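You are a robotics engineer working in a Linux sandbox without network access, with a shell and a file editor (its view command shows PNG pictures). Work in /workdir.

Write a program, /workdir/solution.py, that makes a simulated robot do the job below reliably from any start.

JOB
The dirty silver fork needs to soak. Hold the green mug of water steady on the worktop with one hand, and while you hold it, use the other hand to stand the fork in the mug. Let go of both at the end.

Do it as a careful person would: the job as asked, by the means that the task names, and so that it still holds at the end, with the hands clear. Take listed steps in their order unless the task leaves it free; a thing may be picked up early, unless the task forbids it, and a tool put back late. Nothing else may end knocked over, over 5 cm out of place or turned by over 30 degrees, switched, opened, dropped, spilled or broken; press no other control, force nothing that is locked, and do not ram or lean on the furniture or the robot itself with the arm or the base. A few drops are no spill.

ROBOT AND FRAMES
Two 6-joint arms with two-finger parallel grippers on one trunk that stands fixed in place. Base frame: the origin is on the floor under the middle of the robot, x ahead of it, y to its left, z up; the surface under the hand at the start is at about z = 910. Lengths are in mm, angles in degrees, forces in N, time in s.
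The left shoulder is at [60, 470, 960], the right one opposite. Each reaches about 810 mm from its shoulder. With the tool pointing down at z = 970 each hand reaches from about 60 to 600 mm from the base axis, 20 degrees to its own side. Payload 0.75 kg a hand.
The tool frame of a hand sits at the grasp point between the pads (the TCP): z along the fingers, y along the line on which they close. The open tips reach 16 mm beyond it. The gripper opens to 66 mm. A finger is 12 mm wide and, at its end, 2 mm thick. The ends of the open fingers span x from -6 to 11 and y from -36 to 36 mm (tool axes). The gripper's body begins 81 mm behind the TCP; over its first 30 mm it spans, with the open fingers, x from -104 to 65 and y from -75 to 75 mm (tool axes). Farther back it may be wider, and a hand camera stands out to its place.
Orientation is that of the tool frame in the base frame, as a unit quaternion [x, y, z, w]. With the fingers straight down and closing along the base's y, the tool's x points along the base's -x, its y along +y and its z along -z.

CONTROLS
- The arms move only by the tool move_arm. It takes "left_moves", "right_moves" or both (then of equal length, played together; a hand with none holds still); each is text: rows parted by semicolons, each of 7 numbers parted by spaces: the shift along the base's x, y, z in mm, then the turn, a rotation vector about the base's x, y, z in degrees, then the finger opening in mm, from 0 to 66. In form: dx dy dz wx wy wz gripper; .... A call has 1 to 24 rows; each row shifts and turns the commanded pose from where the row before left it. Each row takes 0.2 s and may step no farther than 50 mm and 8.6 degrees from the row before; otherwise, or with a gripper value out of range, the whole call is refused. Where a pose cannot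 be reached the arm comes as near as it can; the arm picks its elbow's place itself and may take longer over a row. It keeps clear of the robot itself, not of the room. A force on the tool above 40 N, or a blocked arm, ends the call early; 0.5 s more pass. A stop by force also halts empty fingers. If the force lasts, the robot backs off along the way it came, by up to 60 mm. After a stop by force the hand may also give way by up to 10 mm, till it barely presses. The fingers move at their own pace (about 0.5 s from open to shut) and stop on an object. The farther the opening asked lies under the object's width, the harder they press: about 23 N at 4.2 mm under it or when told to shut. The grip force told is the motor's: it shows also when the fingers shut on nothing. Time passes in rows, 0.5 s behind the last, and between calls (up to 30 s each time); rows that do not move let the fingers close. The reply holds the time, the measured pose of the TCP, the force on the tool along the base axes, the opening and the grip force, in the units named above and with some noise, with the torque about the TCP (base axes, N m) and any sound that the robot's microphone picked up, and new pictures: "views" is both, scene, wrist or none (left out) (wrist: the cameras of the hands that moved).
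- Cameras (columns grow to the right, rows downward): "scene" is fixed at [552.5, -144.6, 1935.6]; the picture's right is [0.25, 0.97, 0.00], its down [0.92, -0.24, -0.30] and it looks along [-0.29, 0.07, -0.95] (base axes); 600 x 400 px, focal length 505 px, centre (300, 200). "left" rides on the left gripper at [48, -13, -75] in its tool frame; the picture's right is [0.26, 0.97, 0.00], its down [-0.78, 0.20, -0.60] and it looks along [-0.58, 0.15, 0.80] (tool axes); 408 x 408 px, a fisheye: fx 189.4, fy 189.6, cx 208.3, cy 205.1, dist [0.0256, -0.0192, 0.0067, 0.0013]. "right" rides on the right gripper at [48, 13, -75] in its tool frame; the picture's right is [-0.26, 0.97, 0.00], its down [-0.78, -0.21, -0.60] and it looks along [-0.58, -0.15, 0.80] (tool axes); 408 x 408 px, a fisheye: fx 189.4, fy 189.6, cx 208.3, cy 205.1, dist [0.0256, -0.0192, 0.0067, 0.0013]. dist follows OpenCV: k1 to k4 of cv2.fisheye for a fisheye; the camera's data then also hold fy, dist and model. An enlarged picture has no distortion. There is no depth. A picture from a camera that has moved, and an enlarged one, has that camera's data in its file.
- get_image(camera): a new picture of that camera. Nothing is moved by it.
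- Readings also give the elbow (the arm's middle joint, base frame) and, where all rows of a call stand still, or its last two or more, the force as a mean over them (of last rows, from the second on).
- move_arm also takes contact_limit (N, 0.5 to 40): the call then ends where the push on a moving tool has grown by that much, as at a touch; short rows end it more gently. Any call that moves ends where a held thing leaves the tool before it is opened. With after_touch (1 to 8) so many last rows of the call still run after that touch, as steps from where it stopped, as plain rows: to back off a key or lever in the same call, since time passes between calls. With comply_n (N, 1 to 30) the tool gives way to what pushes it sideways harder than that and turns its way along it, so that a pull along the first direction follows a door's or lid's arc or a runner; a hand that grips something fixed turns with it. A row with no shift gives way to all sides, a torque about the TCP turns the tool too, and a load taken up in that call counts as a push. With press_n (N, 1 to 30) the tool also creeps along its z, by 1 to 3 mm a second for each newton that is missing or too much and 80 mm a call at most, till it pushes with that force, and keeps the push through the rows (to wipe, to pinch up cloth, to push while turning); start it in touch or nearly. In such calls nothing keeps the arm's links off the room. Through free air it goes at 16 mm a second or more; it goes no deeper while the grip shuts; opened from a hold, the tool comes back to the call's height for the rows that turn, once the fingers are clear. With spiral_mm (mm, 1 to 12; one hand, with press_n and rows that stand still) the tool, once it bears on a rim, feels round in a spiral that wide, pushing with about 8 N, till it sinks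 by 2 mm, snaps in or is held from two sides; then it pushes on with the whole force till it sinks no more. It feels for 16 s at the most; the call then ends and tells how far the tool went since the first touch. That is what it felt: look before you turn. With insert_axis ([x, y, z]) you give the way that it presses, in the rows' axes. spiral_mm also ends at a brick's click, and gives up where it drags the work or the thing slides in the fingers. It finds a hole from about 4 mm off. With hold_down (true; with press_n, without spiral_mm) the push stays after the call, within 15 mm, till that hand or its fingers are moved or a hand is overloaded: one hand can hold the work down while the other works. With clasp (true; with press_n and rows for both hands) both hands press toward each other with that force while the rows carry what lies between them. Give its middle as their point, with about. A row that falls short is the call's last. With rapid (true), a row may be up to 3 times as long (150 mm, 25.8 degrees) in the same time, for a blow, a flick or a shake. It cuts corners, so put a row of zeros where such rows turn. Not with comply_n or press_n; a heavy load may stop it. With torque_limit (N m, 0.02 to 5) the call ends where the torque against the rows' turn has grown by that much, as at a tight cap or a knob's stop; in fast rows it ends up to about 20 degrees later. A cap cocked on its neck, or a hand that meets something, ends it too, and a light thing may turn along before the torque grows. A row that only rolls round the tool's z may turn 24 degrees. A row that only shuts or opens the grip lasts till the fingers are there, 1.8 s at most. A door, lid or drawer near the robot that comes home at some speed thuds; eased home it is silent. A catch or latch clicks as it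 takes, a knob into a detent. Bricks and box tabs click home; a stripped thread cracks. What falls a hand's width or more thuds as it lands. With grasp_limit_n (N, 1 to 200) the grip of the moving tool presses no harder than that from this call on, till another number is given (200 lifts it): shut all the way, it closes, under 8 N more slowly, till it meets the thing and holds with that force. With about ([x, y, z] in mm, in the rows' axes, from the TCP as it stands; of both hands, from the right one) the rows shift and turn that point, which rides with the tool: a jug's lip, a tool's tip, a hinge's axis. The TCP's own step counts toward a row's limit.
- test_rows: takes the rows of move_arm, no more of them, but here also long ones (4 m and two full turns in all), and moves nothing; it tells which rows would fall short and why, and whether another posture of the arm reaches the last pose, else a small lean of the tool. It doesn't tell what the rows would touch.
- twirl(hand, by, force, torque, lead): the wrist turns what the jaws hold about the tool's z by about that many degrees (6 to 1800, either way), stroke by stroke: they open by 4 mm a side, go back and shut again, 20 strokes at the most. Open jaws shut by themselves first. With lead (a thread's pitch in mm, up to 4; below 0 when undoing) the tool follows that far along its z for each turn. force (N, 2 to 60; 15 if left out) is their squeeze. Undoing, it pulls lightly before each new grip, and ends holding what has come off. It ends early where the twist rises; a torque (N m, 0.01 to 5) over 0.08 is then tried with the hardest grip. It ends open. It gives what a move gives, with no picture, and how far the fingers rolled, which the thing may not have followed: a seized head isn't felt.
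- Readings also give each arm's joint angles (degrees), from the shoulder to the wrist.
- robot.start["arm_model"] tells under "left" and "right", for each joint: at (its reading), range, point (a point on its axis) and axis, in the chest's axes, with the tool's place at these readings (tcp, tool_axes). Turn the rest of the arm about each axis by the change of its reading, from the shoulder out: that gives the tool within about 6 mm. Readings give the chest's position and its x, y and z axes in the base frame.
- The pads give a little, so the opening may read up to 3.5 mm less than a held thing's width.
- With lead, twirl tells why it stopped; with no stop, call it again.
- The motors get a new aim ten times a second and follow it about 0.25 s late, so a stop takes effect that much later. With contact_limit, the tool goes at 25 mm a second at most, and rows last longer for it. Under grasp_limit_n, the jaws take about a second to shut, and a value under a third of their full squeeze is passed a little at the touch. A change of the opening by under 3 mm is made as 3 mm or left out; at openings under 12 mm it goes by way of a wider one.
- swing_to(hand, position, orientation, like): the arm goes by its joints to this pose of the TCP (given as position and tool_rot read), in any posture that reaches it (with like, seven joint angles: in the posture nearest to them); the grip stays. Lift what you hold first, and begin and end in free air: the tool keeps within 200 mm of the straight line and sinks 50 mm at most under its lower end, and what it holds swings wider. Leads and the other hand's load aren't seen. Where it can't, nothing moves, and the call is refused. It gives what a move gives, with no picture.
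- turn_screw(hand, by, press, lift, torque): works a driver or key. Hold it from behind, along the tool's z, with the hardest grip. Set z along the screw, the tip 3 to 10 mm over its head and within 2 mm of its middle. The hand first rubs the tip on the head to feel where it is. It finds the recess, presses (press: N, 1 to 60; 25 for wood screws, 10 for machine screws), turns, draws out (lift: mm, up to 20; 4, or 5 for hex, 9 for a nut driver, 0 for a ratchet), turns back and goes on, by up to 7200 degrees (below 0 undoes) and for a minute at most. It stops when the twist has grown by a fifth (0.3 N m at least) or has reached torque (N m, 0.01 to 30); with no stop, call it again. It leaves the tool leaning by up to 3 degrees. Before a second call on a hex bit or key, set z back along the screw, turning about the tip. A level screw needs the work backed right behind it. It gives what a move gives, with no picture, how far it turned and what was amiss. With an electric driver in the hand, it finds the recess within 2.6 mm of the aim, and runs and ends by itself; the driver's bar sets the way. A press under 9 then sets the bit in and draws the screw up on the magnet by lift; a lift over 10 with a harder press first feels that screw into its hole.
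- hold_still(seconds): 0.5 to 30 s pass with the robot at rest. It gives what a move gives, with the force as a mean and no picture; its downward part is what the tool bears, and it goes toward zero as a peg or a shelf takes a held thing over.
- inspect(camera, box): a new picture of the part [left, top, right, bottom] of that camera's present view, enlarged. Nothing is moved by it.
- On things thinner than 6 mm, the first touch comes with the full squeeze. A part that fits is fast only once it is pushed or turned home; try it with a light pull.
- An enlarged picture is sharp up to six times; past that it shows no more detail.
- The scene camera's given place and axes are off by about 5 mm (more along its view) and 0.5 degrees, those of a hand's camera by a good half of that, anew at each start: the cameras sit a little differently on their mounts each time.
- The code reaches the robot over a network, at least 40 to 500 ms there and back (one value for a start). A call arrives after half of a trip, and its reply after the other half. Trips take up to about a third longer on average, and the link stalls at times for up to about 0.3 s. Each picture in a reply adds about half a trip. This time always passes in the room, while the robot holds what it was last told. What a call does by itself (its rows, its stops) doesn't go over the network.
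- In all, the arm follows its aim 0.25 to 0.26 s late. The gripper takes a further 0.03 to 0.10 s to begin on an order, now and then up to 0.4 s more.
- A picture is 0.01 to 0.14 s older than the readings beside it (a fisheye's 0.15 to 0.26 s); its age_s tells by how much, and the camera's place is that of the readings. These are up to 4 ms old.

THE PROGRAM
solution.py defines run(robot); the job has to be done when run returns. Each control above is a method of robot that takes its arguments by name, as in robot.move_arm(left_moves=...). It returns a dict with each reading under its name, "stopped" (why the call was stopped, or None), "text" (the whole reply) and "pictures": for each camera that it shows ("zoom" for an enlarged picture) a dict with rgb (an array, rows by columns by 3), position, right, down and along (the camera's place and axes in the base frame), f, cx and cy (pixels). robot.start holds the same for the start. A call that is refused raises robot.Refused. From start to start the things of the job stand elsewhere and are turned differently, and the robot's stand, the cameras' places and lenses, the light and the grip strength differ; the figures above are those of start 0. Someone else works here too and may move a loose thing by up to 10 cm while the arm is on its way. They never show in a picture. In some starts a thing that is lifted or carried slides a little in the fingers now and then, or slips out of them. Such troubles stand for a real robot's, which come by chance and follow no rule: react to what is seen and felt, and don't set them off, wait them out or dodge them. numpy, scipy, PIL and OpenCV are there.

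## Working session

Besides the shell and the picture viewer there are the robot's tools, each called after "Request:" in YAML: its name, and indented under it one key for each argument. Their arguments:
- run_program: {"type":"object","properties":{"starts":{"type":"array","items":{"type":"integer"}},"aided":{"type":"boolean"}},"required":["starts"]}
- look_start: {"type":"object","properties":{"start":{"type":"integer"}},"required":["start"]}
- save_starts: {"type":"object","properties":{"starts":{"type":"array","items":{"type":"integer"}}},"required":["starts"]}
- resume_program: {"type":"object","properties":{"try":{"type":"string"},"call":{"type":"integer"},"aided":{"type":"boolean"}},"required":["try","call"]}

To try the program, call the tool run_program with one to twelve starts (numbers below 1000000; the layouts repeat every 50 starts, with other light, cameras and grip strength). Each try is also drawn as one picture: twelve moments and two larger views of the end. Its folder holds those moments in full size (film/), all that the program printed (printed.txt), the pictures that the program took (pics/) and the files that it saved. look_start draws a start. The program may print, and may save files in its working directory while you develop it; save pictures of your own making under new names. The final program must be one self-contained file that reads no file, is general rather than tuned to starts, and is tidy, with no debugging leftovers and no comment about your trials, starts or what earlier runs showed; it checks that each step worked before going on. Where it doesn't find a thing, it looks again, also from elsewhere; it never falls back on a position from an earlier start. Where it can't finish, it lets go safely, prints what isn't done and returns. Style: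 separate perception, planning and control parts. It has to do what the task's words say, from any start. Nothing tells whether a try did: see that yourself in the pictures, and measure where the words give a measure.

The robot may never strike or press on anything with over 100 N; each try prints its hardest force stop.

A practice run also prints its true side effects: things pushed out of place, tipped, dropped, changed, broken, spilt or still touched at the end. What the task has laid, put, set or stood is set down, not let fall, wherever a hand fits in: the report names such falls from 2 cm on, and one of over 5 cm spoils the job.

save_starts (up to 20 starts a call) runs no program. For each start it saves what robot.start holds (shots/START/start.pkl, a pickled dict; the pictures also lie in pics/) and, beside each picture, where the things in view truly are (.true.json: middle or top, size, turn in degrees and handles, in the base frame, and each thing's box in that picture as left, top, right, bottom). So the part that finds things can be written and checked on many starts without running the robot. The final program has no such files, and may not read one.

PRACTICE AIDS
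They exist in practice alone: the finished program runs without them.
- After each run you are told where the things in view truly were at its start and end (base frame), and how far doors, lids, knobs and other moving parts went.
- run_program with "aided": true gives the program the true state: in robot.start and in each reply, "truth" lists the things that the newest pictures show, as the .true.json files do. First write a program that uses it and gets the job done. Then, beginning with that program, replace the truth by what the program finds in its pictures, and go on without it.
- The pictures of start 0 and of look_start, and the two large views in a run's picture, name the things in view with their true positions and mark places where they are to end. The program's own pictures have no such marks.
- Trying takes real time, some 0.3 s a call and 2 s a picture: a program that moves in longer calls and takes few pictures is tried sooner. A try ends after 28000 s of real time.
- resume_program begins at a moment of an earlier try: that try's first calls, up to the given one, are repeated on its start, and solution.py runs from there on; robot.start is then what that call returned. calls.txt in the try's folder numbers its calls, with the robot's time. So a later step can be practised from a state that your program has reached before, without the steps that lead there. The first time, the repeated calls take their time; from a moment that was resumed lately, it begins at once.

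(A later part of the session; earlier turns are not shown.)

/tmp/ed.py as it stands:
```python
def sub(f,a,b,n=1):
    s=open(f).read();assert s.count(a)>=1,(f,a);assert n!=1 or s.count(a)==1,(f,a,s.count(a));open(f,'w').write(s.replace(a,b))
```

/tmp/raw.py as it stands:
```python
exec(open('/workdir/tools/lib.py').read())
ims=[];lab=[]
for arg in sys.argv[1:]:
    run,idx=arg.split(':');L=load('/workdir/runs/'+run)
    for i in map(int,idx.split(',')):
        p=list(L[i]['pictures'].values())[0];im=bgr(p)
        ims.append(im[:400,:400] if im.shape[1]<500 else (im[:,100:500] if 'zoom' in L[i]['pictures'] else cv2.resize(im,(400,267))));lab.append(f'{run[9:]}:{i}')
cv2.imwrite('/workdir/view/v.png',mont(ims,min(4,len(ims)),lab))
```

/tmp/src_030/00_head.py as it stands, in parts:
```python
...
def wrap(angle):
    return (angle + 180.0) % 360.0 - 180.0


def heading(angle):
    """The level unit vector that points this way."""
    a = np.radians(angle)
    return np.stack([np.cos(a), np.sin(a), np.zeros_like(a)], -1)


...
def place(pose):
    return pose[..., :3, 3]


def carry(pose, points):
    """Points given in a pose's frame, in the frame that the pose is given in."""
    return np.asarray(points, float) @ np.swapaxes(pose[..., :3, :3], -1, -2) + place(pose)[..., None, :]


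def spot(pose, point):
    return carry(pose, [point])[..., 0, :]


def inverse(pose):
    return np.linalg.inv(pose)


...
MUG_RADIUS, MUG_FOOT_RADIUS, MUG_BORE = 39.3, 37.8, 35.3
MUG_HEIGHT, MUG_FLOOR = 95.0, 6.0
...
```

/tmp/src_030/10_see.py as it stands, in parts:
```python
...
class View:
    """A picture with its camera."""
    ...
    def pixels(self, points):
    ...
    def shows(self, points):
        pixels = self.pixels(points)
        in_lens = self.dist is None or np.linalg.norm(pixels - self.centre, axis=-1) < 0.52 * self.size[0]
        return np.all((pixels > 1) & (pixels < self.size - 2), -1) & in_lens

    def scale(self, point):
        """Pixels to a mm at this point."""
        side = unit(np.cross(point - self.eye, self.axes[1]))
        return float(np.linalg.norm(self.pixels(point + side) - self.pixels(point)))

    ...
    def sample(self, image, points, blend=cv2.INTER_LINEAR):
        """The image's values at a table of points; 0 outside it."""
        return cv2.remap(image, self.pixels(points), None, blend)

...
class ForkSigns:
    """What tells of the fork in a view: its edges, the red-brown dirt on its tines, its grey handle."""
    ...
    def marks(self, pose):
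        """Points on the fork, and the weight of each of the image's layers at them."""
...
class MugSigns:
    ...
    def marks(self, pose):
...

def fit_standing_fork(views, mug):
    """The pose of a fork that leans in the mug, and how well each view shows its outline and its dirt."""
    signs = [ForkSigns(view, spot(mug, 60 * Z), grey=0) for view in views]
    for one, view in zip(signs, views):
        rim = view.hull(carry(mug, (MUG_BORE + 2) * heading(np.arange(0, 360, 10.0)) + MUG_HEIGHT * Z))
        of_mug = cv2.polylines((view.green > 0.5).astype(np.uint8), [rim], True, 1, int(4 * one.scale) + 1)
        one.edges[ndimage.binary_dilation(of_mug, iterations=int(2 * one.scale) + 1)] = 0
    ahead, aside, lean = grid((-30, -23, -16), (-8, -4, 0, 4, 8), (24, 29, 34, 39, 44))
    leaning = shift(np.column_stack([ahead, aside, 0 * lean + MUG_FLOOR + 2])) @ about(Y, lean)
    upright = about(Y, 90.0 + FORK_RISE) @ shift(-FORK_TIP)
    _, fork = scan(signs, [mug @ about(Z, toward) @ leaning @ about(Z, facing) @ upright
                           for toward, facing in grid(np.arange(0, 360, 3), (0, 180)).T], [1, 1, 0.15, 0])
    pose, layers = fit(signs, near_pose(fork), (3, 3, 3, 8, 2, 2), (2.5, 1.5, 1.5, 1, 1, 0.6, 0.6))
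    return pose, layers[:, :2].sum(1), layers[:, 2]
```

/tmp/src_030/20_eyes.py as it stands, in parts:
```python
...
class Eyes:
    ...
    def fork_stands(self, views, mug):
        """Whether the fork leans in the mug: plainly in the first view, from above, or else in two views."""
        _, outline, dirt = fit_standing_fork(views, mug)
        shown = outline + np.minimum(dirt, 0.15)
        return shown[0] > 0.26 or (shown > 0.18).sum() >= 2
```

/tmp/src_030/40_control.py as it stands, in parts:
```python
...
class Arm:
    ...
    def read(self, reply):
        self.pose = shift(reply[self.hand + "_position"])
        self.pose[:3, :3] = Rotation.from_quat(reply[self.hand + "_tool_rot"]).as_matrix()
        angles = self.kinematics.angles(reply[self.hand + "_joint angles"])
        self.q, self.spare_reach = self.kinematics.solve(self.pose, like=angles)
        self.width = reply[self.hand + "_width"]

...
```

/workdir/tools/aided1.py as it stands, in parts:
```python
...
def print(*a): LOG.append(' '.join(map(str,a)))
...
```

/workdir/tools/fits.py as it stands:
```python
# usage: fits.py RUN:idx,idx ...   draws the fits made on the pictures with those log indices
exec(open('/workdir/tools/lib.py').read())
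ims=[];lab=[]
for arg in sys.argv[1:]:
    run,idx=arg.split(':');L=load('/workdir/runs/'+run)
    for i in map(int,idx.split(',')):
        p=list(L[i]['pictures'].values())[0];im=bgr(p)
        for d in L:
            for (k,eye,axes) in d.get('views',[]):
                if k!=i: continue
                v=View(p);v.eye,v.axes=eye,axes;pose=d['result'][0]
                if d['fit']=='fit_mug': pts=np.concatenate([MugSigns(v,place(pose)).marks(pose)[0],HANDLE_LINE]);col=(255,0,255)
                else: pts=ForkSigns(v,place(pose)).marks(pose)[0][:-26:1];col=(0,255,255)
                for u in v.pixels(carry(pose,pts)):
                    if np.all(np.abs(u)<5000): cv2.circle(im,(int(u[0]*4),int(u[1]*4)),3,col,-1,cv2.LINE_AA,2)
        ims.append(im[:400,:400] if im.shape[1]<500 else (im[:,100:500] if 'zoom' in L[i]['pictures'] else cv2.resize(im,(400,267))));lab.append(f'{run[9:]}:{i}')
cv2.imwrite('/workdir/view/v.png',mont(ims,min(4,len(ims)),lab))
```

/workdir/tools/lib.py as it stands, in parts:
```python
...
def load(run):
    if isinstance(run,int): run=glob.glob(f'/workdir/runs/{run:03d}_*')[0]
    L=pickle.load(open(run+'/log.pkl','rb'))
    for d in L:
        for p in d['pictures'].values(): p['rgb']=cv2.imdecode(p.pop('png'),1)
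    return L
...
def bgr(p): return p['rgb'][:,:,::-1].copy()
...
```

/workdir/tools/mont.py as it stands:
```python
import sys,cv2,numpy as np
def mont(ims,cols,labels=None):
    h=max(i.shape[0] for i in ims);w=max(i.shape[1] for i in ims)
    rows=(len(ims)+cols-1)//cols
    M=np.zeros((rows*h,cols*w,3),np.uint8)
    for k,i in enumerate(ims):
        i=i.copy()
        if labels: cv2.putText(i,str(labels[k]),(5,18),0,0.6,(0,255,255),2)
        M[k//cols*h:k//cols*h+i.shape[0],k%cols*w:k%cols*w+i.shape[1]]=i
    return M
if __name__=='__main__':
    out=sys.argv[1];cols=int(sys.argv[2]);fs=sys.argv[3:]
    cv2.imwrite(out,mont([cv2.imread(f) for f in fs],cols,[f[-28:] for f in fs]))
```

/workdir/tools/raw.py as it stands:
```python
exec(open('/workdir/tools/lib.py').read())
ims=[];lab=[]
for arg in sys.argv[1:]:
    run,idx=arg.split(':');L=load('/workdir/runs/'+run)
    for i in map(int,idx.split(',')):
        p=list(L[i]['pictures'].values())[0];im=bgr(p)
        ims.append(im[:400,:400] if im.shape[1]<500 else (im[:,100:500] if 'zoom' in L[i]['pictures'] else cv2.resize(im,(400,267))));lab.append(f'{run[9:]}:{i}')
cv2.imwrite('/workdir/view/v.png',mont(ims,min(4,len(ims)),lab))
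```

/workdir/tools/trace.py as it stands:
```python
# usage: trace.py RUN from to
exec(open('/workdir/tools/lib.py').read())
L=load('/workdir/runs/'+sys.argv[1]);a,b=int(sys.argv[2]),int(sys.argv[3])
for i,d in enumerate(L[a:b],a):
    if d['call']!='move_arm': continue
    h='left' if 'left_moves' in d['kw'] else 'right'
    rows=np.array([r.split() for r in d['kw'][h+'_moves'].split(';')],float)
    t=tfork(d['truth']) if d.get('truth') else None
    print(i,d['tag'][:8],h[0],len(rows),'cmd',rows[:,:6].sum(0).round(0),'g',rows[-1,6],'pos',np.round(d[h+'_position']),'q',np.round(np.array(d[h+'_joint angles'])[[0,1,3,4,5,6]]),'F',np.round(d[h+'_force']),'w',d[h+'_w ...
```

```bash
cd /workdir && cat > /tmp/st3.py <<'EOF'
exec(open('/workdir/tools/lib.py').read())
D=pickle.load(open('/tmp/st.pkl','rb'))
def V(x):
    p=dict(x[0]);p['rgb']=cv2.imdecode(p.pop('png'),1);v=View(p);v.eye,v.axes=x[1],x[2];return v,x[3],p
ims=[];lab=[];R=[]
for d in D:
    for k in ('pos','neg'):
        v,m,p=V(d[k]);pose,o,dirt=fit_standing_fork([v],m);s=o[0]+min(dirt[0],.15)
        if (k=='pos' and s<0.39) or (k=='neg' and s>0.25):
            im=bgr(p)
            for u in v.pixels(carry(pose,ForkSigns(v,place(pose)).marks(pose)[0][:-26:2])): cv2.circle(im,(int(u[0]*4),int(u[1]*4)),3,(0,255,255),-1,cv2.LINE_AA,2)
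            ims.append(im[:,100:500] if im.shape[1]>500 else im[:400,:400]);lab.append('%s %s %.2f %.2f'%(d['run'],k,o[0],dirt[0]))
cv2.imwrite('/workdir/view/v.png',mont(ims,4,lab))
EOF
python3 /tmp/st3.py
```

```text
(no output)
```

View /workdir/view/v.png

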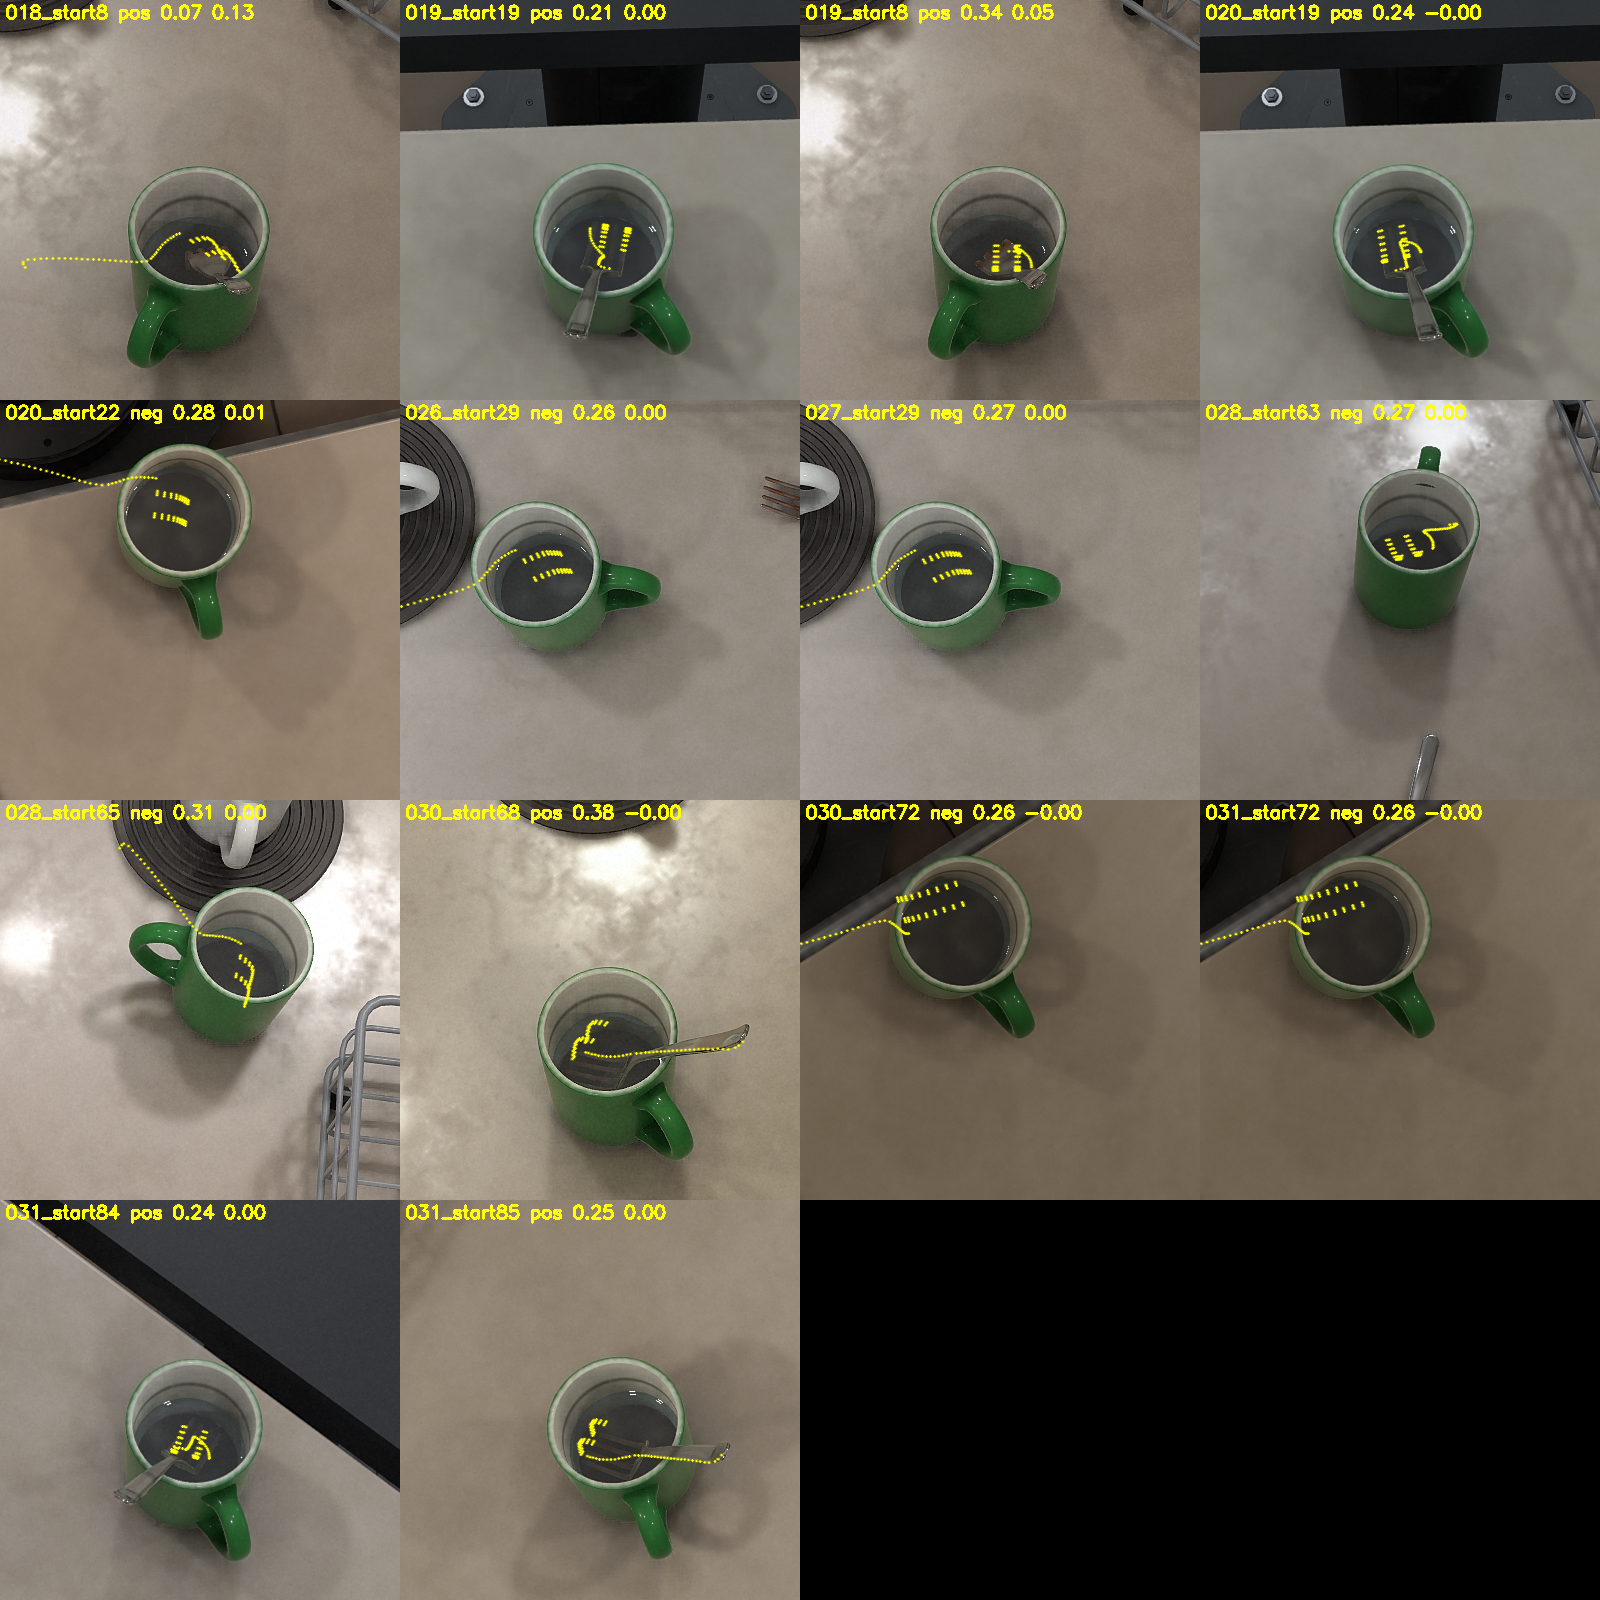

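```bash
cd /workdir && cat > /tmp/st4.py <<'EOF'
exec(open('/workdir/tools/lib.py').read())
D=pickle.load(open('/tmp/st.pkl','rb'))
def V(x):
    p=dict(x[0]);p['rgb']=cv2.imdecode(p.pop('png'),1);v=View(p);v.eye,v.axes=x[1],x[2];return v,x[3],p
def rim_break(view,mug,radii,s=1.0):
    ring=radii[:,None,None]*heading(np.arange(360.))+MUG_HEIGHT*Z
    pts=carry(mug,ring.reshape(-1,3)).reshape(ring.shape)
    strip=view.sample(np.dstack([view.light,2*view.tinge]),pts)
    usual=ndimage.median_filter(strip,(1,45,1),mode='wrap')
    dev=np.abs(strip-usual).sum(-1)
    return ndimage.uniform_filter1d(dev.mean(0),7,mode='wrap').max(),strip
np.set_printoptions(precision=2)
VV=[[V(d[k]) for k in('pos','neg')] for d in D]
for radii in (np.arange(33,38.6,.5),np.arange(35,38.6,.5),np.arange(30,38.6,.5)):
    R=np.array([[rim_break(v,m,radii)[0] for v,m,p in x] for x in VV])
    print(np.sort(R[:,0])[:12],np.sort(R[:,1])[::-1][:12],[D[i]['run'] for i in np.argsort(R[:,0])[:4]],[D[i]['run'] for i in np.argsort(-R[:,1])[:4]])
EOF
python3 /tmp/st4.py
```

```text
[0.19 0.22 0.23 0.23 0.24 0.24 0.24 0.24 0.24 0.24 0.25 0.25] [0.33 0.31 0.27 0.27 0.26 0.26 0.26 0.25 0.24 0.24 0.24 0.23] ['029_start115', '028_start75', '030_start61', '030_start62'] ['029_start55', '020_start24', '028_start60', '031_start60']
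[0.21 0.24 0.24 0.24 0.26 0.26 0.27 0.27 0.27 0.29 0.29 0.29] [0.34 0.34 0.25 0.25 0.25 0.24 0.23 0.22 0.22 0.21 0.18 0.17] ['028_start60', '030_start72', '031_start78', '029_start115'] ['030_start77', '031_start77', '031_start72', '030_start74']
[0.18 0.18 0.19 0.19 0.2  0.2  0.2  0.21 0.21 0.21 0.21 0.22] [0.24 0.24 0.24 0.23 0.23 0.22 0.22 0.22 0.21 0.21 0.2  0.2 ] ['030_start61', '031_start82', '030_start62', '026_start31'] ['029_start55', '019_start13', '029_start54', '031_start83']
```

```bash
cd /workdir && cat > /tmp/st5.py <<'EOF'
exec(open('/workdir/tools/lib.py').read())
D=pickle.load(open('/tmp/st.pkl','rb'))
def V(x):
    p=dict(x[0]);p['rgb']=cv2.imdecode(p.pop('png'),1);v=View(p);v.eye,v.axes=x[1],x[2];return v,x[3],p
rows=[]
for d in D:
    if d['run'] in ('029_start115', '028_start75', '030_start61', '030_start62','029_start55', '020_start24', '028_start60','030_start77','018_start8','031_start85'):
        r=[]
        for k in ('pos','neg'):
            v,mug,p=V(d[k])
            ring=np.arange(24,46,.25)[:,None,None]*heading(np.arange(0,360.,.5))+MUG_HEIGHT*Z
            pts=carry(mug,ring.reshape(-1,3)).reshape(ring.shape)
            r.append(v.sample(bgr(p),pts))
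        rows.append(np.hstack(r));rows.append(np.zeros((4,1440,3),np.uint8))
cv2.imwrite('/workdir/view/v.png',np.vstack(rows))
EOF
python3 /tmp/st5.py
```

```text
(no output)
```

View /workdir/view/v.png

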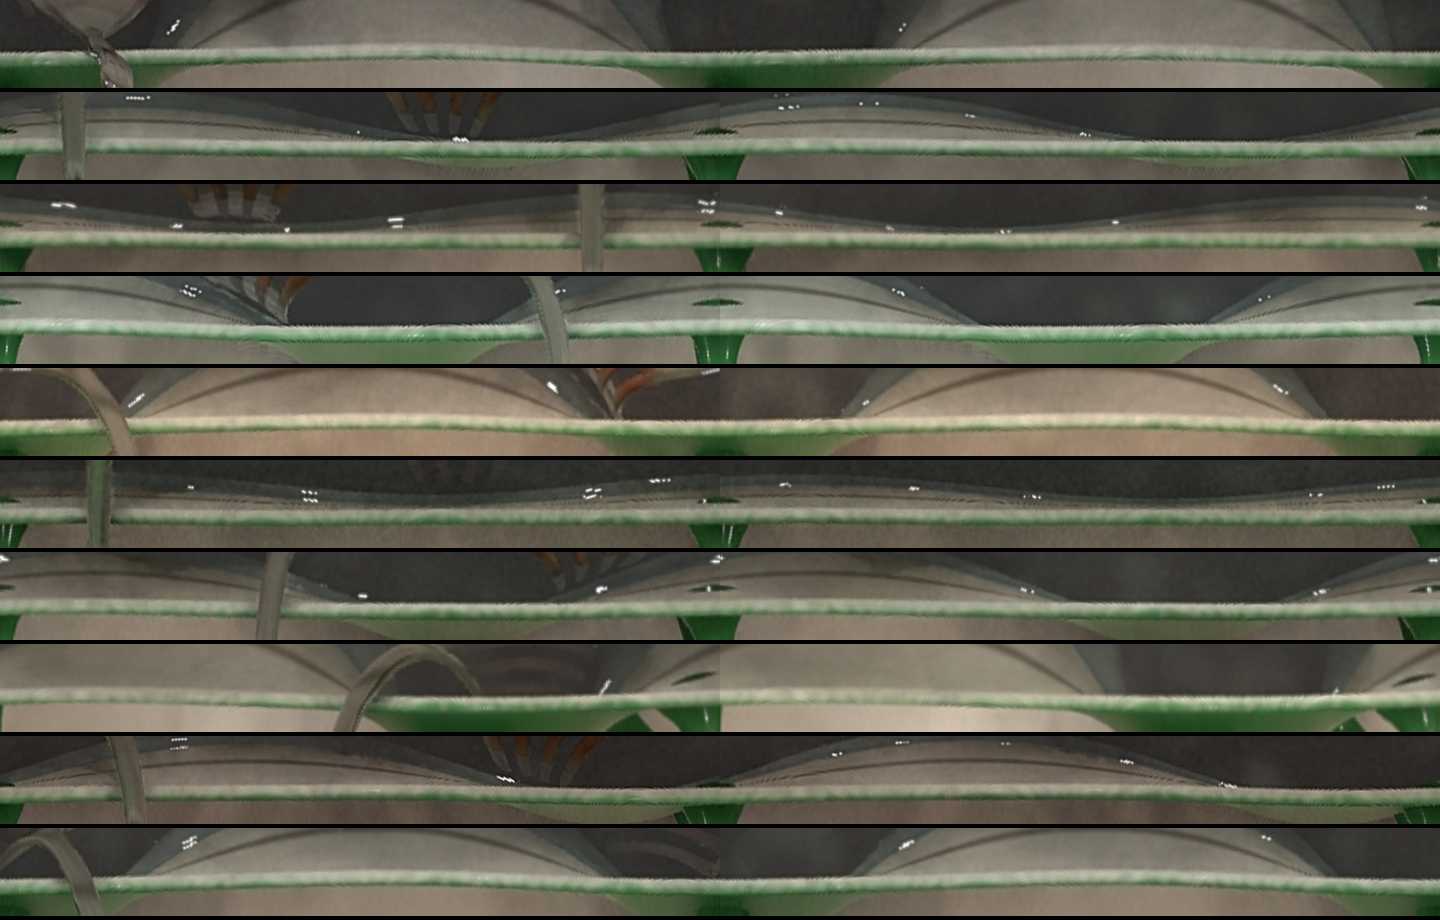

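```bash
cd /workdir && cat > /tmp/st4.py <<'EOF'
exec(open('/workdir/tools/lib.py').read())
D=pickle.load(open('/tmp/st.pkl','rb'))
def V(x):
    p=dict(x[0]);p['rgb']=cv2.imdecode(p.pop('png'),1);v=View(p);v.eye,v.axes=x[1],x[2];return v,x[3],p
def rim_break(view,mug,radii,w=3,k=5):
    ring=radii[:,None,None]*heading(np.arange(360.))+MUG_HEIGHT*Z
    strip=view.sample(np.dstack([view.light,w*view.tinge]),carry(mug,ring))
    strip-=strip.mean(0)
    usual=ndimage.median_filter(strip,(1,41,1),mode='wrap')
    c=(strip*usual).sum((0,2))/(usual**2).sum((0,2))
    return ndimage.uniform_filter1d(c,k,mode='wrap').min()
np.set_printoptions(precision=2)
VV=[[V(d[k]) for k in('pos','neg')] for d in D]
for radii in (np.arange(35,40.1,.5),np.arange(36,40.1,.5),np.arange(35,41.1,.5),np.arange(34,40.1,.5)):
  for w in (1,2,4):
    R=np.array([[rim_break(v,m,radii,w) for v,m,p in x] for x in VV])
    print(radii[[0,-1]],w,np.sort(R[:,0])[::-1][:8],np.sort(R[:,1])[:8],[D[i]['run'] for i in np.argsort(-R[:,0])[:3]],[D[i]['run'] for i in np.argsort(R[:,1])[:3]])
EOF
python3 /tmp/st4.py
```

```text
[35. 40.] 1 [0.33 0.32 0.21 0.19 0.19 0.16 0.16 0.13] [0.58 0.61 0.62 0.64 0.64 0.65 0.67 0.68] ['019_start8', '030_start64', '030_start62'] ['019_start16', '023_start36', '031_start78']
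[35. 40.] 2 [0.31 0.23 0.2  0.2  0.16 0.16 0.14 0.11] [0.61 0.62 0.65 0.66 0.67 0.67 0.7  0.71] ['030_start64', '019_start8', '018_start17'] ['019_start16', '028_start81', '018_start6']
[35. 40.] 4 [0.16 0.12 0.12 0.1  0.1  0.09 0.09 0.09] [0.59 0.63 0.63 0.64 0.64 0.65 0.66 0.7 ] ['030_start64', '028_start57', '018_start17'] ['028_start81', '031_start66', '030_start66']
[36. 40.] 1 [0.17 0.16 0.16 0.13 0.11 0.09 0.08 0.07] [0.6  0.62 0.63 0.64 0.69 0.69 0.7  0.7 ] ['030_start64', '030_start62', '028_start50'] ['019_start16', '028_start81', '028_start65']
[36. 40.] 2 [0.13 0.12 0.12 0.1  0.1  0.09 0.06 0.06] [0.59 0.61 0.62 0.65 0.68 0.68 0.7  0.7 ] ['018_start17', '030_start64', '028_start57'] ['028_start81', '019_start16', '018_start6']
[36. 40.] 4 [0.09 0.08 0.06 0.06 0.04 0.04 0.04 0.04] [0.55 0.61 0.63 0.64 0.65 0.65 0.65 0.68] ['030_start64', '023_start30', '018_start17'] ['028_start81', '018_start6', '030_start62']
[35. 41.] 1 [0.39 0.27 0.22 0.2  0.19 0.18 0.17 0.11] [0.48 0.55 0.6  0.62 0.63 0.67 0.69 0.7 ] ['030_start64', '030_start62', '019_start8'] ['028_start65', '028_start81', '018_start6']
[35. 41.] 2 [0.29 0.25 0.16 0.15 0.14 0.14 0.11 0.1 ] [0.52 0.54 0.59 0.59 0.66 0.69 0.7  0.7 ] ['030_start64', '028_start57', '030_start62'] ['028_start65', '028_start81', '030_start62']
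[35. 41.] 4 [0.12 0.12 0.08 0.08 0.07 0.07 0.06 0.06] [0.5  0.52 0.57 0.62 0.66 0.67 0.71 0.71] ['028_start57', '030_start64', '030_start67'] ['030_start62', '028_start81', '018_start6']
[34. 40.] 1 [0.25 0.23 0.22 0.22 0.19 0.19 0.18 0.18] [0.58 0.59 0.63 0.65 0.67 0.67 0.68 0.7 ] ['030_start67', '030_start64', '030_start62'] ['019_start16', '031_start78', '023_start36']
[34. 40.] 2 [0.3  0.27 0.26 0.22 0.22 0.19 0.17 0.17] [0.61 0.65 0.66 0.66 0.67 0.69 0.69 0.71] ['030_start64', '019_start8', '028_start57'] ['019_start16', '031_start66', '018_start6']
[34. 40.] 4 [0.2  0.2  0.18 0.16 0.14 0.12 0.12 0.11] [0.63 0.63 0.63 0.64 0.66 0.66 0.67 0.71] ['030_start64', '028_start57', '019_start8'] ['028_start81', '031_start66', '030_start66']
```

```bash
cd /workdir && cat > /tmp/st6.py <<'EOF'
exec(open('/workdir/tools/lib.py').read())
import os
def rim(view,mug):
    ring=np.arange(36,40.1,.5)[:,None,None]*heading(np.arange(360.))+MUG_HEIGHT*Z
    pts=carry(mug,ring)
    strip=view.sample(np.dstack([view.light,3*view.tinge]),pts)
    strip-=strip.mean(0)
    usual=ndimage.median_filter(strip,(1,41,1),mode='wrap')
    c=(strip*usual).sum((0,2))/((usual**2).sum((0,2))+1e-6)
    return ndimage.uniform_filter1d(c,5,mode='wrap')
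P=[];N=[]
for run in sorted(glob.glob('/workdir/runs/0*')):
    if not os.path.exists(run+'/log.pkl') or int(run.split('/')[-1][:3])<18: continue
    L=pickle.load(open(run+'/log.pkl','rb'))
    for d in L:
        if d.get('fit')=='fit_mug' and d['tag'] in('check_end','approach_mug') and d['result'][1]>0.24:
            i,eye,axes=d['views'][0]
            if L[i]['kw'].get('camera')=='scene': continue
            p=dict(list(L[i]['pictures'].values())[0]);p['rgb']=cv2.imdecode(p.pop('png'),1);v=View(p);v.eye,v.axes=eye,axes
            m=d['result'][0];c=rim(v,m);e=spot(inverse(m),eye)-95*Z
            (P if d['tag']=='check_end' else N).append((run[14:],i,c.min(),np.degrees(np.arctan2(e[2],np.hypot(*e[:2]))),v.scale(spot(m,95*Z))))
for x in P: print(x[0],x[1],np.round(x[2:],2).tolist())
n=np.array([x[2:] for x in N]);np.set_printoptions(precision=2)
for lo,hi in((0,25),(25,35),(35,45),(45,60),(60,90)):
    k=(n[:,1]>=lo)&(n[:,1]<hi);print(lo,hi,k.sum(),np.percentile(n[k,0],[5,25,50,75]) if k.any() else '')
EOF
python3 /tmp/st6.py
```

```text
018_start8 72 [-7.63, 24.28, 1.17]
018_start8 75 [-0.59, 17.85, 1.33]
019_start19 103 [0.53, 33.25, 0.48]
019_start19 106 [-4.47, 10.65, 0.46]
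019_start19 112 [0.11, 32.6, 0.47]
019_start19 115 [-1.1, 32.6, 0.46]
020_start19 261 [-0.9, 44.89, 1.3]
020_start19 264 [-1.6, 44.47, 1.28]
031_start84 112 [-0.06, 53.17, 1.47]
031_start84 115 [-0.46, 54.85, 1.43]
031_start85 112 [0.75, 46.31, 1.26]
031_start85 115 [0.5, 46.65, 1.21]
031_start85 120 [0.26, 33.85, 0.48]
031_start85 123 [-1.78, 34.09, 0.48]
0 25 198 [-6.51 -0.99  0.07  0.53]
25 35 15 [-0.23  0.18  0.32  0.6 ]
35 45 0 
45 60 1 [0.7 0.7 0.7 0.7]
60 90 13 [-0.14 -0.03  0.12  0.43]
```

```bash
cd /workdir && cp -r src /tmp/src_031 && cat > /tmp/e1.py <<'EOF'
exec(open('/tmp/ed.py').read())
sub('src/10_see.py','''def fit_standing_fork(views, mug):''','''def leans_on_rim(view, mug):
    """Whether the white and green line of the mug's rim, seen from above, is broken in just one place."""
    ways = np.arange(360.0)
    ring = np.arange(MUG_BORE + 0.7, MUG_RADIUS + 1, 0.5)[:, None, None] * heading(ways) + MUG_HEIGHT * Z
    strip = view.sample(np.dstack([view.light, 3 * view.tinge]), carry(mug, ring))
    strip -= strip.mean(0)
    usual = ndimage.median_filter(strip, (1, 41, 1), mode="wrap")
    whole = ndimage.uniform_filter1d((strip * usual).sum((0, 2)) / (1e-6 + (usual ** 2).sum((0, 2))), 5, mode="wrap")
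    gaps = wrap(ways[whole < 0.35] - ways[whole.argmin()])
    return len(gaps) > 0 and np.ptp(gaps) < 60


def fit_standing_fork(views, mug):''')
sub('src/20_eyes.py','''        """Whether the fork leans in the mug: plainly in the first view, from above, or else in two views."""
        _, outline, dirt = fit_standing_fork(views, mug)
        shown = outline + np.minimum(dirt, 0.15)
        return shown[0] > 0.26 or (shown > 0.18).sum() >= 2
''','''        """Whether the fork stands in the mug: it leans on the rim in the first view, from above, or its shape shows."""
        if leans_on_rim(views[0], mug):
            return True
        _, outline, dirt = fit_standing_fork(views, mug)
        shown = outline + np.minimum(dirt, 0.15)
        return shown[0] > 0.4 or (shown > 0.18).sum() >= 2
''')
EOF
python3 /tmp/e1.py && cat > /tmp/st7.py <<'EOF'
exec(open('/workdir/tools/lib.py').read())
D=pickle.load(open('/tmp/st.pkl','rb'))
def V(x):
    p=dict(x[0]);p['rgb']=cv2.imdecode(p.pop('png'),1);v=View(p);v.eye,v.axes=x[1],x[2];return v,x[3]
print([sum(leans_on_rim(*V(d[k])) for d in D) for k in('pos','neg')],len(D))
EOF
python3 /tmp/st7.py; cut -c1-200 runs/031_start82/log.txt | tail -42
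```

```text
[np.int64(81), 0] 81
    touch True moved [  0.   1. -15.   0.  -0.  -0.] above limit 13 w 33.3
    held_fork [72] [8, -2, 1, 1, 0, -1] 0.66 0.5  
take_fork w 9.0 | F 401 -42 960 y-17 t0 z949 M 424 141 y-9
    mug [75] [-45, 15, 0, 0, 0, -10] 0.58 1.11  
find_mug_again (423 143 910 y-10) | F 401 -42 961 y-17 t0 z949 M 424 141 y-9
finish 1.9 T facing -135
    held_fork [80] [-1, 0, 1, -1, 5, 0] 0.72 0.69  
    mug [84] [0, 0, 0, 0, 0, 0] 0.6 1.13  
    mug [87] [18, -6, 16, 0, -2, 1] 0.49 1.57  
    mug [90] [4, -7, 6, -3, -2, 1] 0.37 1.62  
    mug [92] [0, 0, 0, 0, 0, -1] 0.65 1.06  
    raised_fork [84, 87, 90] [-9, 13, 20, 0, -1, -1] [0.53, 0.42, -0.03] [0.4, 0.05, 0.0] tips [ 409.  154. 1056.] | F 381 128 1141 y43 t119 z1050 M 424 141 y-9
approach_mug err [-9. 13. 20.]
    mug [96] [2, 2, 0, 1, -2, 4] 0.44 1.07  
!! hold_mug the fingers have missed the mug | F 380 127 1142 y43 t119 z1051 M 418 132 y-22
    mug [107] [-42, 23, 0, 0, 0, -21] 0.56 1.02  
find_mug_again (409 134 910 y-21) | F 380 127 1142 y43 t119 z1052 M 410 132 y-19
finish 1.7 T facing -135
    held_fork [109] [0, 0, 1, 0, 1, 0] 0.76 0.74  
    mug [113] [0, 0, 0, 0, 0, 0] 0.59 1.04  
    mug [116] [11, -13, 14, -1, -2, 0] 0.43 1.57  
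    mug [119] [6, -7, 8, -2, -2, 2] 0.36 1.45  
    mug [121] [0, 0, 0, 0, 0, 0] 0.61 0.97  
    raised_fork [113, 116, 119] [-6, 7, 20, -1, 1, -1] [0.52, 0.33, 0.04] [0.39, 0.04, 0.03] tips [ 401.  139. 1060.] | F 383 123 1150 y40 t110 z1054 M 410 132 y-19
    mug [125] [7, -13, 12, -2, -2, 1] 0.4 1.72  
    mug [128] [17, 1, 12, 0, -1, 0] 0.47 0.34  
    mug [131] [5, -6, 8, -3, -2, 2] 0.36 1.39  
    mug [133] [0, 0, 0, 0, 0, 0] 0.61 0.96  
    raised_fork [113, 116, 119, 125, 128, 131] [-5, 6, 20, -2, -1, -2] [0.4, 0.45, -0.01, 0.5, 0.28, 0.04] [0.41, 0.04, 0.03, 0.09, 0.1, 0.01] tips [ 402.  138. 1060.] | F 383 123 1150 y40 t110 z1055 
approach_mug err [-5.  6. 20.]
    mug [137] [0, 0, -2, 0, -1, 2] 0.44 1.32  
    mug [143] [-4, -8, 0, 0, 0, -6] 0.48 0.93  
hold_mug w 9.6 | F 383 123 1151 y40 t110 z1055 M 406 125 y-27
    touch False moved [ -3.  -8. -40.   3.  -1.  -0.] above limit -8 w 9.0
    touch True moved [ -1.  -3. -15.   3.  -2.   0.] above limit 35 w 9.0
lower_fork 
    mug [167] [-39, 25, 0, 0, 0, -25] 0.57 0.96  
find_mug_again (397 128 910 y-24) | F 380 105 996 y53 t132 z917 M 397 126 y-24
    mug [169] [0, 0, 0, 0, 0, 0] 0.59 0.98  
    standing_fork [169] [] [0.37] [0.65]  | F 380 105 996 y53 t132 z917 M 397 126 y-24
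check_end | F 380 105 996 y53 t132 z917 M 397 126 y-24
calls 172 real 370 clock 226.8
```

```bash
cd /workdir && python3 tools/trace.py 031_start82 85 168 | cut -c1-190; python3 tools/fits.py 031_start82:90,96,107,131,137,143,167
```

```text
86 approach l 17 cmd [ 117. -164. -153.  -39.   -7.  -65.] g 66.0 pos [ 436.  275. 1086.] q [   0.   12.  101.   76.   91. -112.] F [ 3. -1.  6.] w 65.9  
89 approach l 12 cmd [  69. -100.  -63.   38.   -8.   -0.] g 66.0 pos [ 501.  176. 1017.] q [ 20.  27.  68.  40.  78. -85.] F [-18.   8.  -4.] w 65.9  
95 hold_mug l 4 cmd [ -8. -22.   4.  -4.  -3.   2.] g 30.0 pos [ 499.  153. 1005.] q [ 22.  27.  72.  43.  71. -86.] F [22. -9.  2.] w 30.1  
98 hold_mug l 8 cmd [ -0. -16. -24.   1.  -3.   4.] g 30.0 pos [501. 141. 991.] q [ 24.  25.  78.  42.  61. -86.] F [23. -5.  6.] w 29.4  
99 hold_mug l 4 cmd [ -1.  -7. -18.   1.   2.  -1.] g 30.0 pos [497. 135. 985.] q [ 25.  26.  78.  42.  61. -85.] F [-13.   8.   1.] w 29.4  
100 hold_mug l 3 cmd [ 0. -0. -3. -0.  1. -0.] g 30.0 pos [497. 134. 983.] q [ 25.  26.  78.  42.  62. -85.] F [-4.  5.  4.] w 29.4  
101 hold_mug l 2 cmd [-2.  0.  9. -0. -1.  0.] g 30.0 pos [497. 134. 983.] q [ 25.  26.  78.  42.  62. -85.] F [1. 2. 1.] w 29.4  
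102 hold_mug l 6 cmd [0. 0. 0. 0. 0. 0.] g 0.0 pos [492. 131. 982.] q [ 26.  26.  78.  42.  62. -86.] F [ 6. -2.  4.] w 0.6  
103  l 3 cmd [0. 0. 0. 0. 0. 0.] g 30.0 pos [494. 132. 982.] q [ 26.  26.  78.  42.  62. -86.] F [ 9. -3.  4.] w 29.1  
104  l 10 cmd [ 4. 43. 60. -1.  1. -4.] g 30.0 pos [ 498.  173. 1025.] q [ 20.  25.  72.  42.  75. -86.] F [ 1. -2. -8.] w 29.4  
105  l 18 cmd [-180.  266.  185.   -2.    2.   70.] g 66.0 pos [ 323.  441. 1235.] q [-14. -35.  97.  28.  82. -36.] F [10.  0.  9.] w 65.6  
111  r 12 cmd [ 5.  8.  2. -6.  6. -1.] g 0.0 pos [ 376.   97. 1190.] q [ 68.  22.  64. -53.  29.  55.] F [ -8. -22.  -8.] w 9.0  
112  r 2 cmd [-3. -4.  8.  1. -0.  0.] g 0.0 pos [ 375.   97. 1192.] q [ 68.  22.  64. -51.  29.  53.] F [1. 4. 2.] w 9.0  
115 approach l 17 cmd [ 129. -189. -117.  -26.   -2.  -79.] g 66.0 pos [ 446.  253. 1116.] q [   6.   17.   79.   65.   99. -100.] F [-18.   1.  -7.] w 65.6  
118 approach l 9 cmd [  48. -103.  -95.   25.  -10.   -1.] g 66.0 pos [ 491.  151. 1020.] q [ 23.  32.  59.  40.  86. -89.] F [-22.  10.  -6.] w 65.6  
124 approach l 8 cmd [-45.  66.  97. -24.  10. -11.] g 66.0 pos [ 455.  213. 1103.] q [ 12.  29.  63.  64. 106. -99.] F [17. -6.  1.] w 65.6  
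127 approach l 13 cmd [-81.  46. -29. -14.   5.  48.] g 66.0 pos [ 369.  259. 1085.] q [   6.  -14.  132.   90.   63. -115.] F [14.  0. -0.] w 65.6  
130 approach l 24 cmd [ 127. -108.  -70.   31.    4.  -45.] g 66.0 pos [ 494.  154. 1019.] q [ 22.  33.  58.  40.  87. -88.] F [-23.  10.  -6.] w 65.6  
136 hold_mug l 6 cmd [-11. -19.   7.  -5.  -4.   2.] g 30.0 pos [ 487.  134. 1008.] q [ 24.  30.  67.  43.  77. -91.] F [ 24. -10.   2.] w 41.3  
139 hold_mug l 8 cmd [ -4. -20. -53.   2.   1.   1.] g 30.0 pos [485. 117. 981.] q [ 26.  31.  71.  43.  70. -92.] F [7. 0. 9.] w 29.1  
140 hold_mug l 3 cmd [-2. -5.  5. -0. -0. -1.] g 30.0 pos [481. 113. 980.] q [ 27.  31.  70.  43.  70. -91.] F [-13.   7.  -0.] w 29.1  
141 hold_mug l 2 cmd [-1.  0.  9. -1. -1.  0.] g 30.0 pos [481. 113. 980.] q [ 27.  31.  70.  42.  71. -91.] F [ 4.  0. -1.] w 29.1  
142 hold_mug l 6 cmd [0. 0. 0. 0. 0. 0.] g 0.0 pos [478. 110. 980.] q [ 27.  31.  70.  42.  71. -91.] F [12. -5.  5.] w 9.6  
145 lower_fo r 12 cmd [ -2. -18. -31.   1.  -1.   0.] g 0.0 pos [ 374.   84. 1149.] q [ 67.  19.  77. -68.  23.  72.] F [ 7. 22.  1.] w 9.0  
146 lower_fo r 3 cmd [ 0. -0.  8.  0. -0. -0.] g 0.0 pos [ 375.   82. 1149.] q [ 67.  19.  77. -68.  23.  71.] F [ 3.  2. -6.] w 9.0  
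147 lower_fo r 8 cmd [0. 0. 0. 0. 0. 0.] g 0.0 pos [ 375.   80. 1138.] q [ 67.  19.  80. -78.  22.  82.] F [ 7. 18.  2.] w 9.0  P
148 lower_fo r 8 cmd [0. 0. 0. 0. 0. 0.] g 0.0 pos [ 374.   77. 1122.] q [ 67.  19.  83. -88.  22.  93.] F [ 4. 12.  3.] w 9.0  P
149 lower_fo r 8 cmd [0. 0. 0. 0. 0. 0.] g 0.0 pos [ 372.   75. 1109.] q [ 67.  19.  86. -98.  22. 104.] F [2. 4. 5.] w 9.0  P
150 lower_fo r 9 cmd [ 13.  24. -58.  -4.   2.   0.] g 0.0 pos [ 383.   96. 1057.] q [  67.   26.   83. -100.   21.  106.] F [ -8. -15.   5.] w 9.0  
151 lower_fo r 4 cmd [-2. -9. 18.  1. -0. -0.] g 0.0 pos [ 383.   94. 1057.] q [  66.   26.   84. -100.   21.  106.] F [ 6. 15. -1.] w 9.0  
152 lower_fo r 4 cmd [-0. -5. 11.  1. -1. -1.] g 0.0 pos [ 383.   90. 1057.] q [ 66.  25.  85. -99.  21. 105.] F [10. 19. -4.] w 9.0  
153 lower_fo r 4 cmd [-1.  2. 20.  2. -1.  0.] g 0.0 pos [ 384.   89. 1068.] q [  66.   24.   84. -101.   22.  107.] F [-0. -0. -8.] w 9.0  
154 lower_fo r 8 cmd [0. 0. 0. 0. 0. 0.] g 0.0 pos [ 383.   88. 1068.] q [  66.   24.   86. -110.   23.  117.] F [ 6. 10.  2.] w 9.0  P
155 lower_fo r 8 cmd [0. 0. 0. 0. 0. 0.] g 0.0 pos [ 382.   86. 1056.] q [  66.   25.   88. -118.   24.  125.] F [2. 3. 6.] w 9.0  P
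156 lower_fo r 8 cmd [0. 0. 0. 0. 0. 0.] g 0.0 pos [ 382.   86. 1053.] q [  66.   25.   89. -120.   25.  127.] F [3. 4. 8.] w 9.0  P
157 lower_fo r 8 cmd [0. 0. 0. 0. 0. 0.] g 0.0 pos [ 382.   86. 1053.] q [  66.   25.   89. -120.   25.  127.] F [ 0. -3.  8.] w 9.0  P
158 lower_fo r 3 cmd [0. 0. 0. 0. 0. 0.] g 34.0 pos [ 382.   86. 1047.] q [  66.   25.   89. -120.   25.  128.] F [2. 4. 5.] w 33.9  
159 lower_fo r 8 cmd [-33. -36.  38.   3.  -1.   0.] g 34.0 pos [ 351.   53. 1064.] q [  68.   17.  100. -122.   28.  131.] F [ 9. 18. -0.] w 33.9  
160 lower_fo r 12 cmd [-2.  2. 67.  1.  0.  0.] g 34.0 pos [ 350.   56. 1124.] q [  69.   13.   92. -102.   24.  109.] F [-0.  0. -8.] w 33.9  
161  l 3 cmd [0. 0. 0. 0. 0. 0.] g 30.0 pos [479. 111. 981.] q [ 27.  31.  71.  42.  70. -91.] F [-3.  2. -2.] w 29.4  
162  l 10 cmd [ 5. 44. 61. -0. -1. -1.] g 30.0 pos [ 484.  151. 1028.] q [ 23.  27.  68.  41.  79. -90.] F [-2.  0. -9.] w 29.4  
163 check_en l 20 cmd [-166.  288.  183.   -9.    4.   79.] g 66.0 pos [ 323.  441. 1237.] q [-14. -35.  97.  28.  83. -36.] F [ 9.  0. 10.] w 65.6  
164 check_en r 24 cmd [  53. -497.   50.   -8.   40.  -44.] g 66.0 pos [ 406. -443. 1199.] q [  7. -24.  95.  -4.  68.   1.] F [12.  3.  9.] w 65.9  
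165 check_en r 7 cmd [-84.   8.  42.   6.  -4.  22.] g 66.0 pos [ 322. -438. 1246.] q [-14. -35.  96.  28.  83. -34.] F [10.  1. 11.] w 65.9  
```

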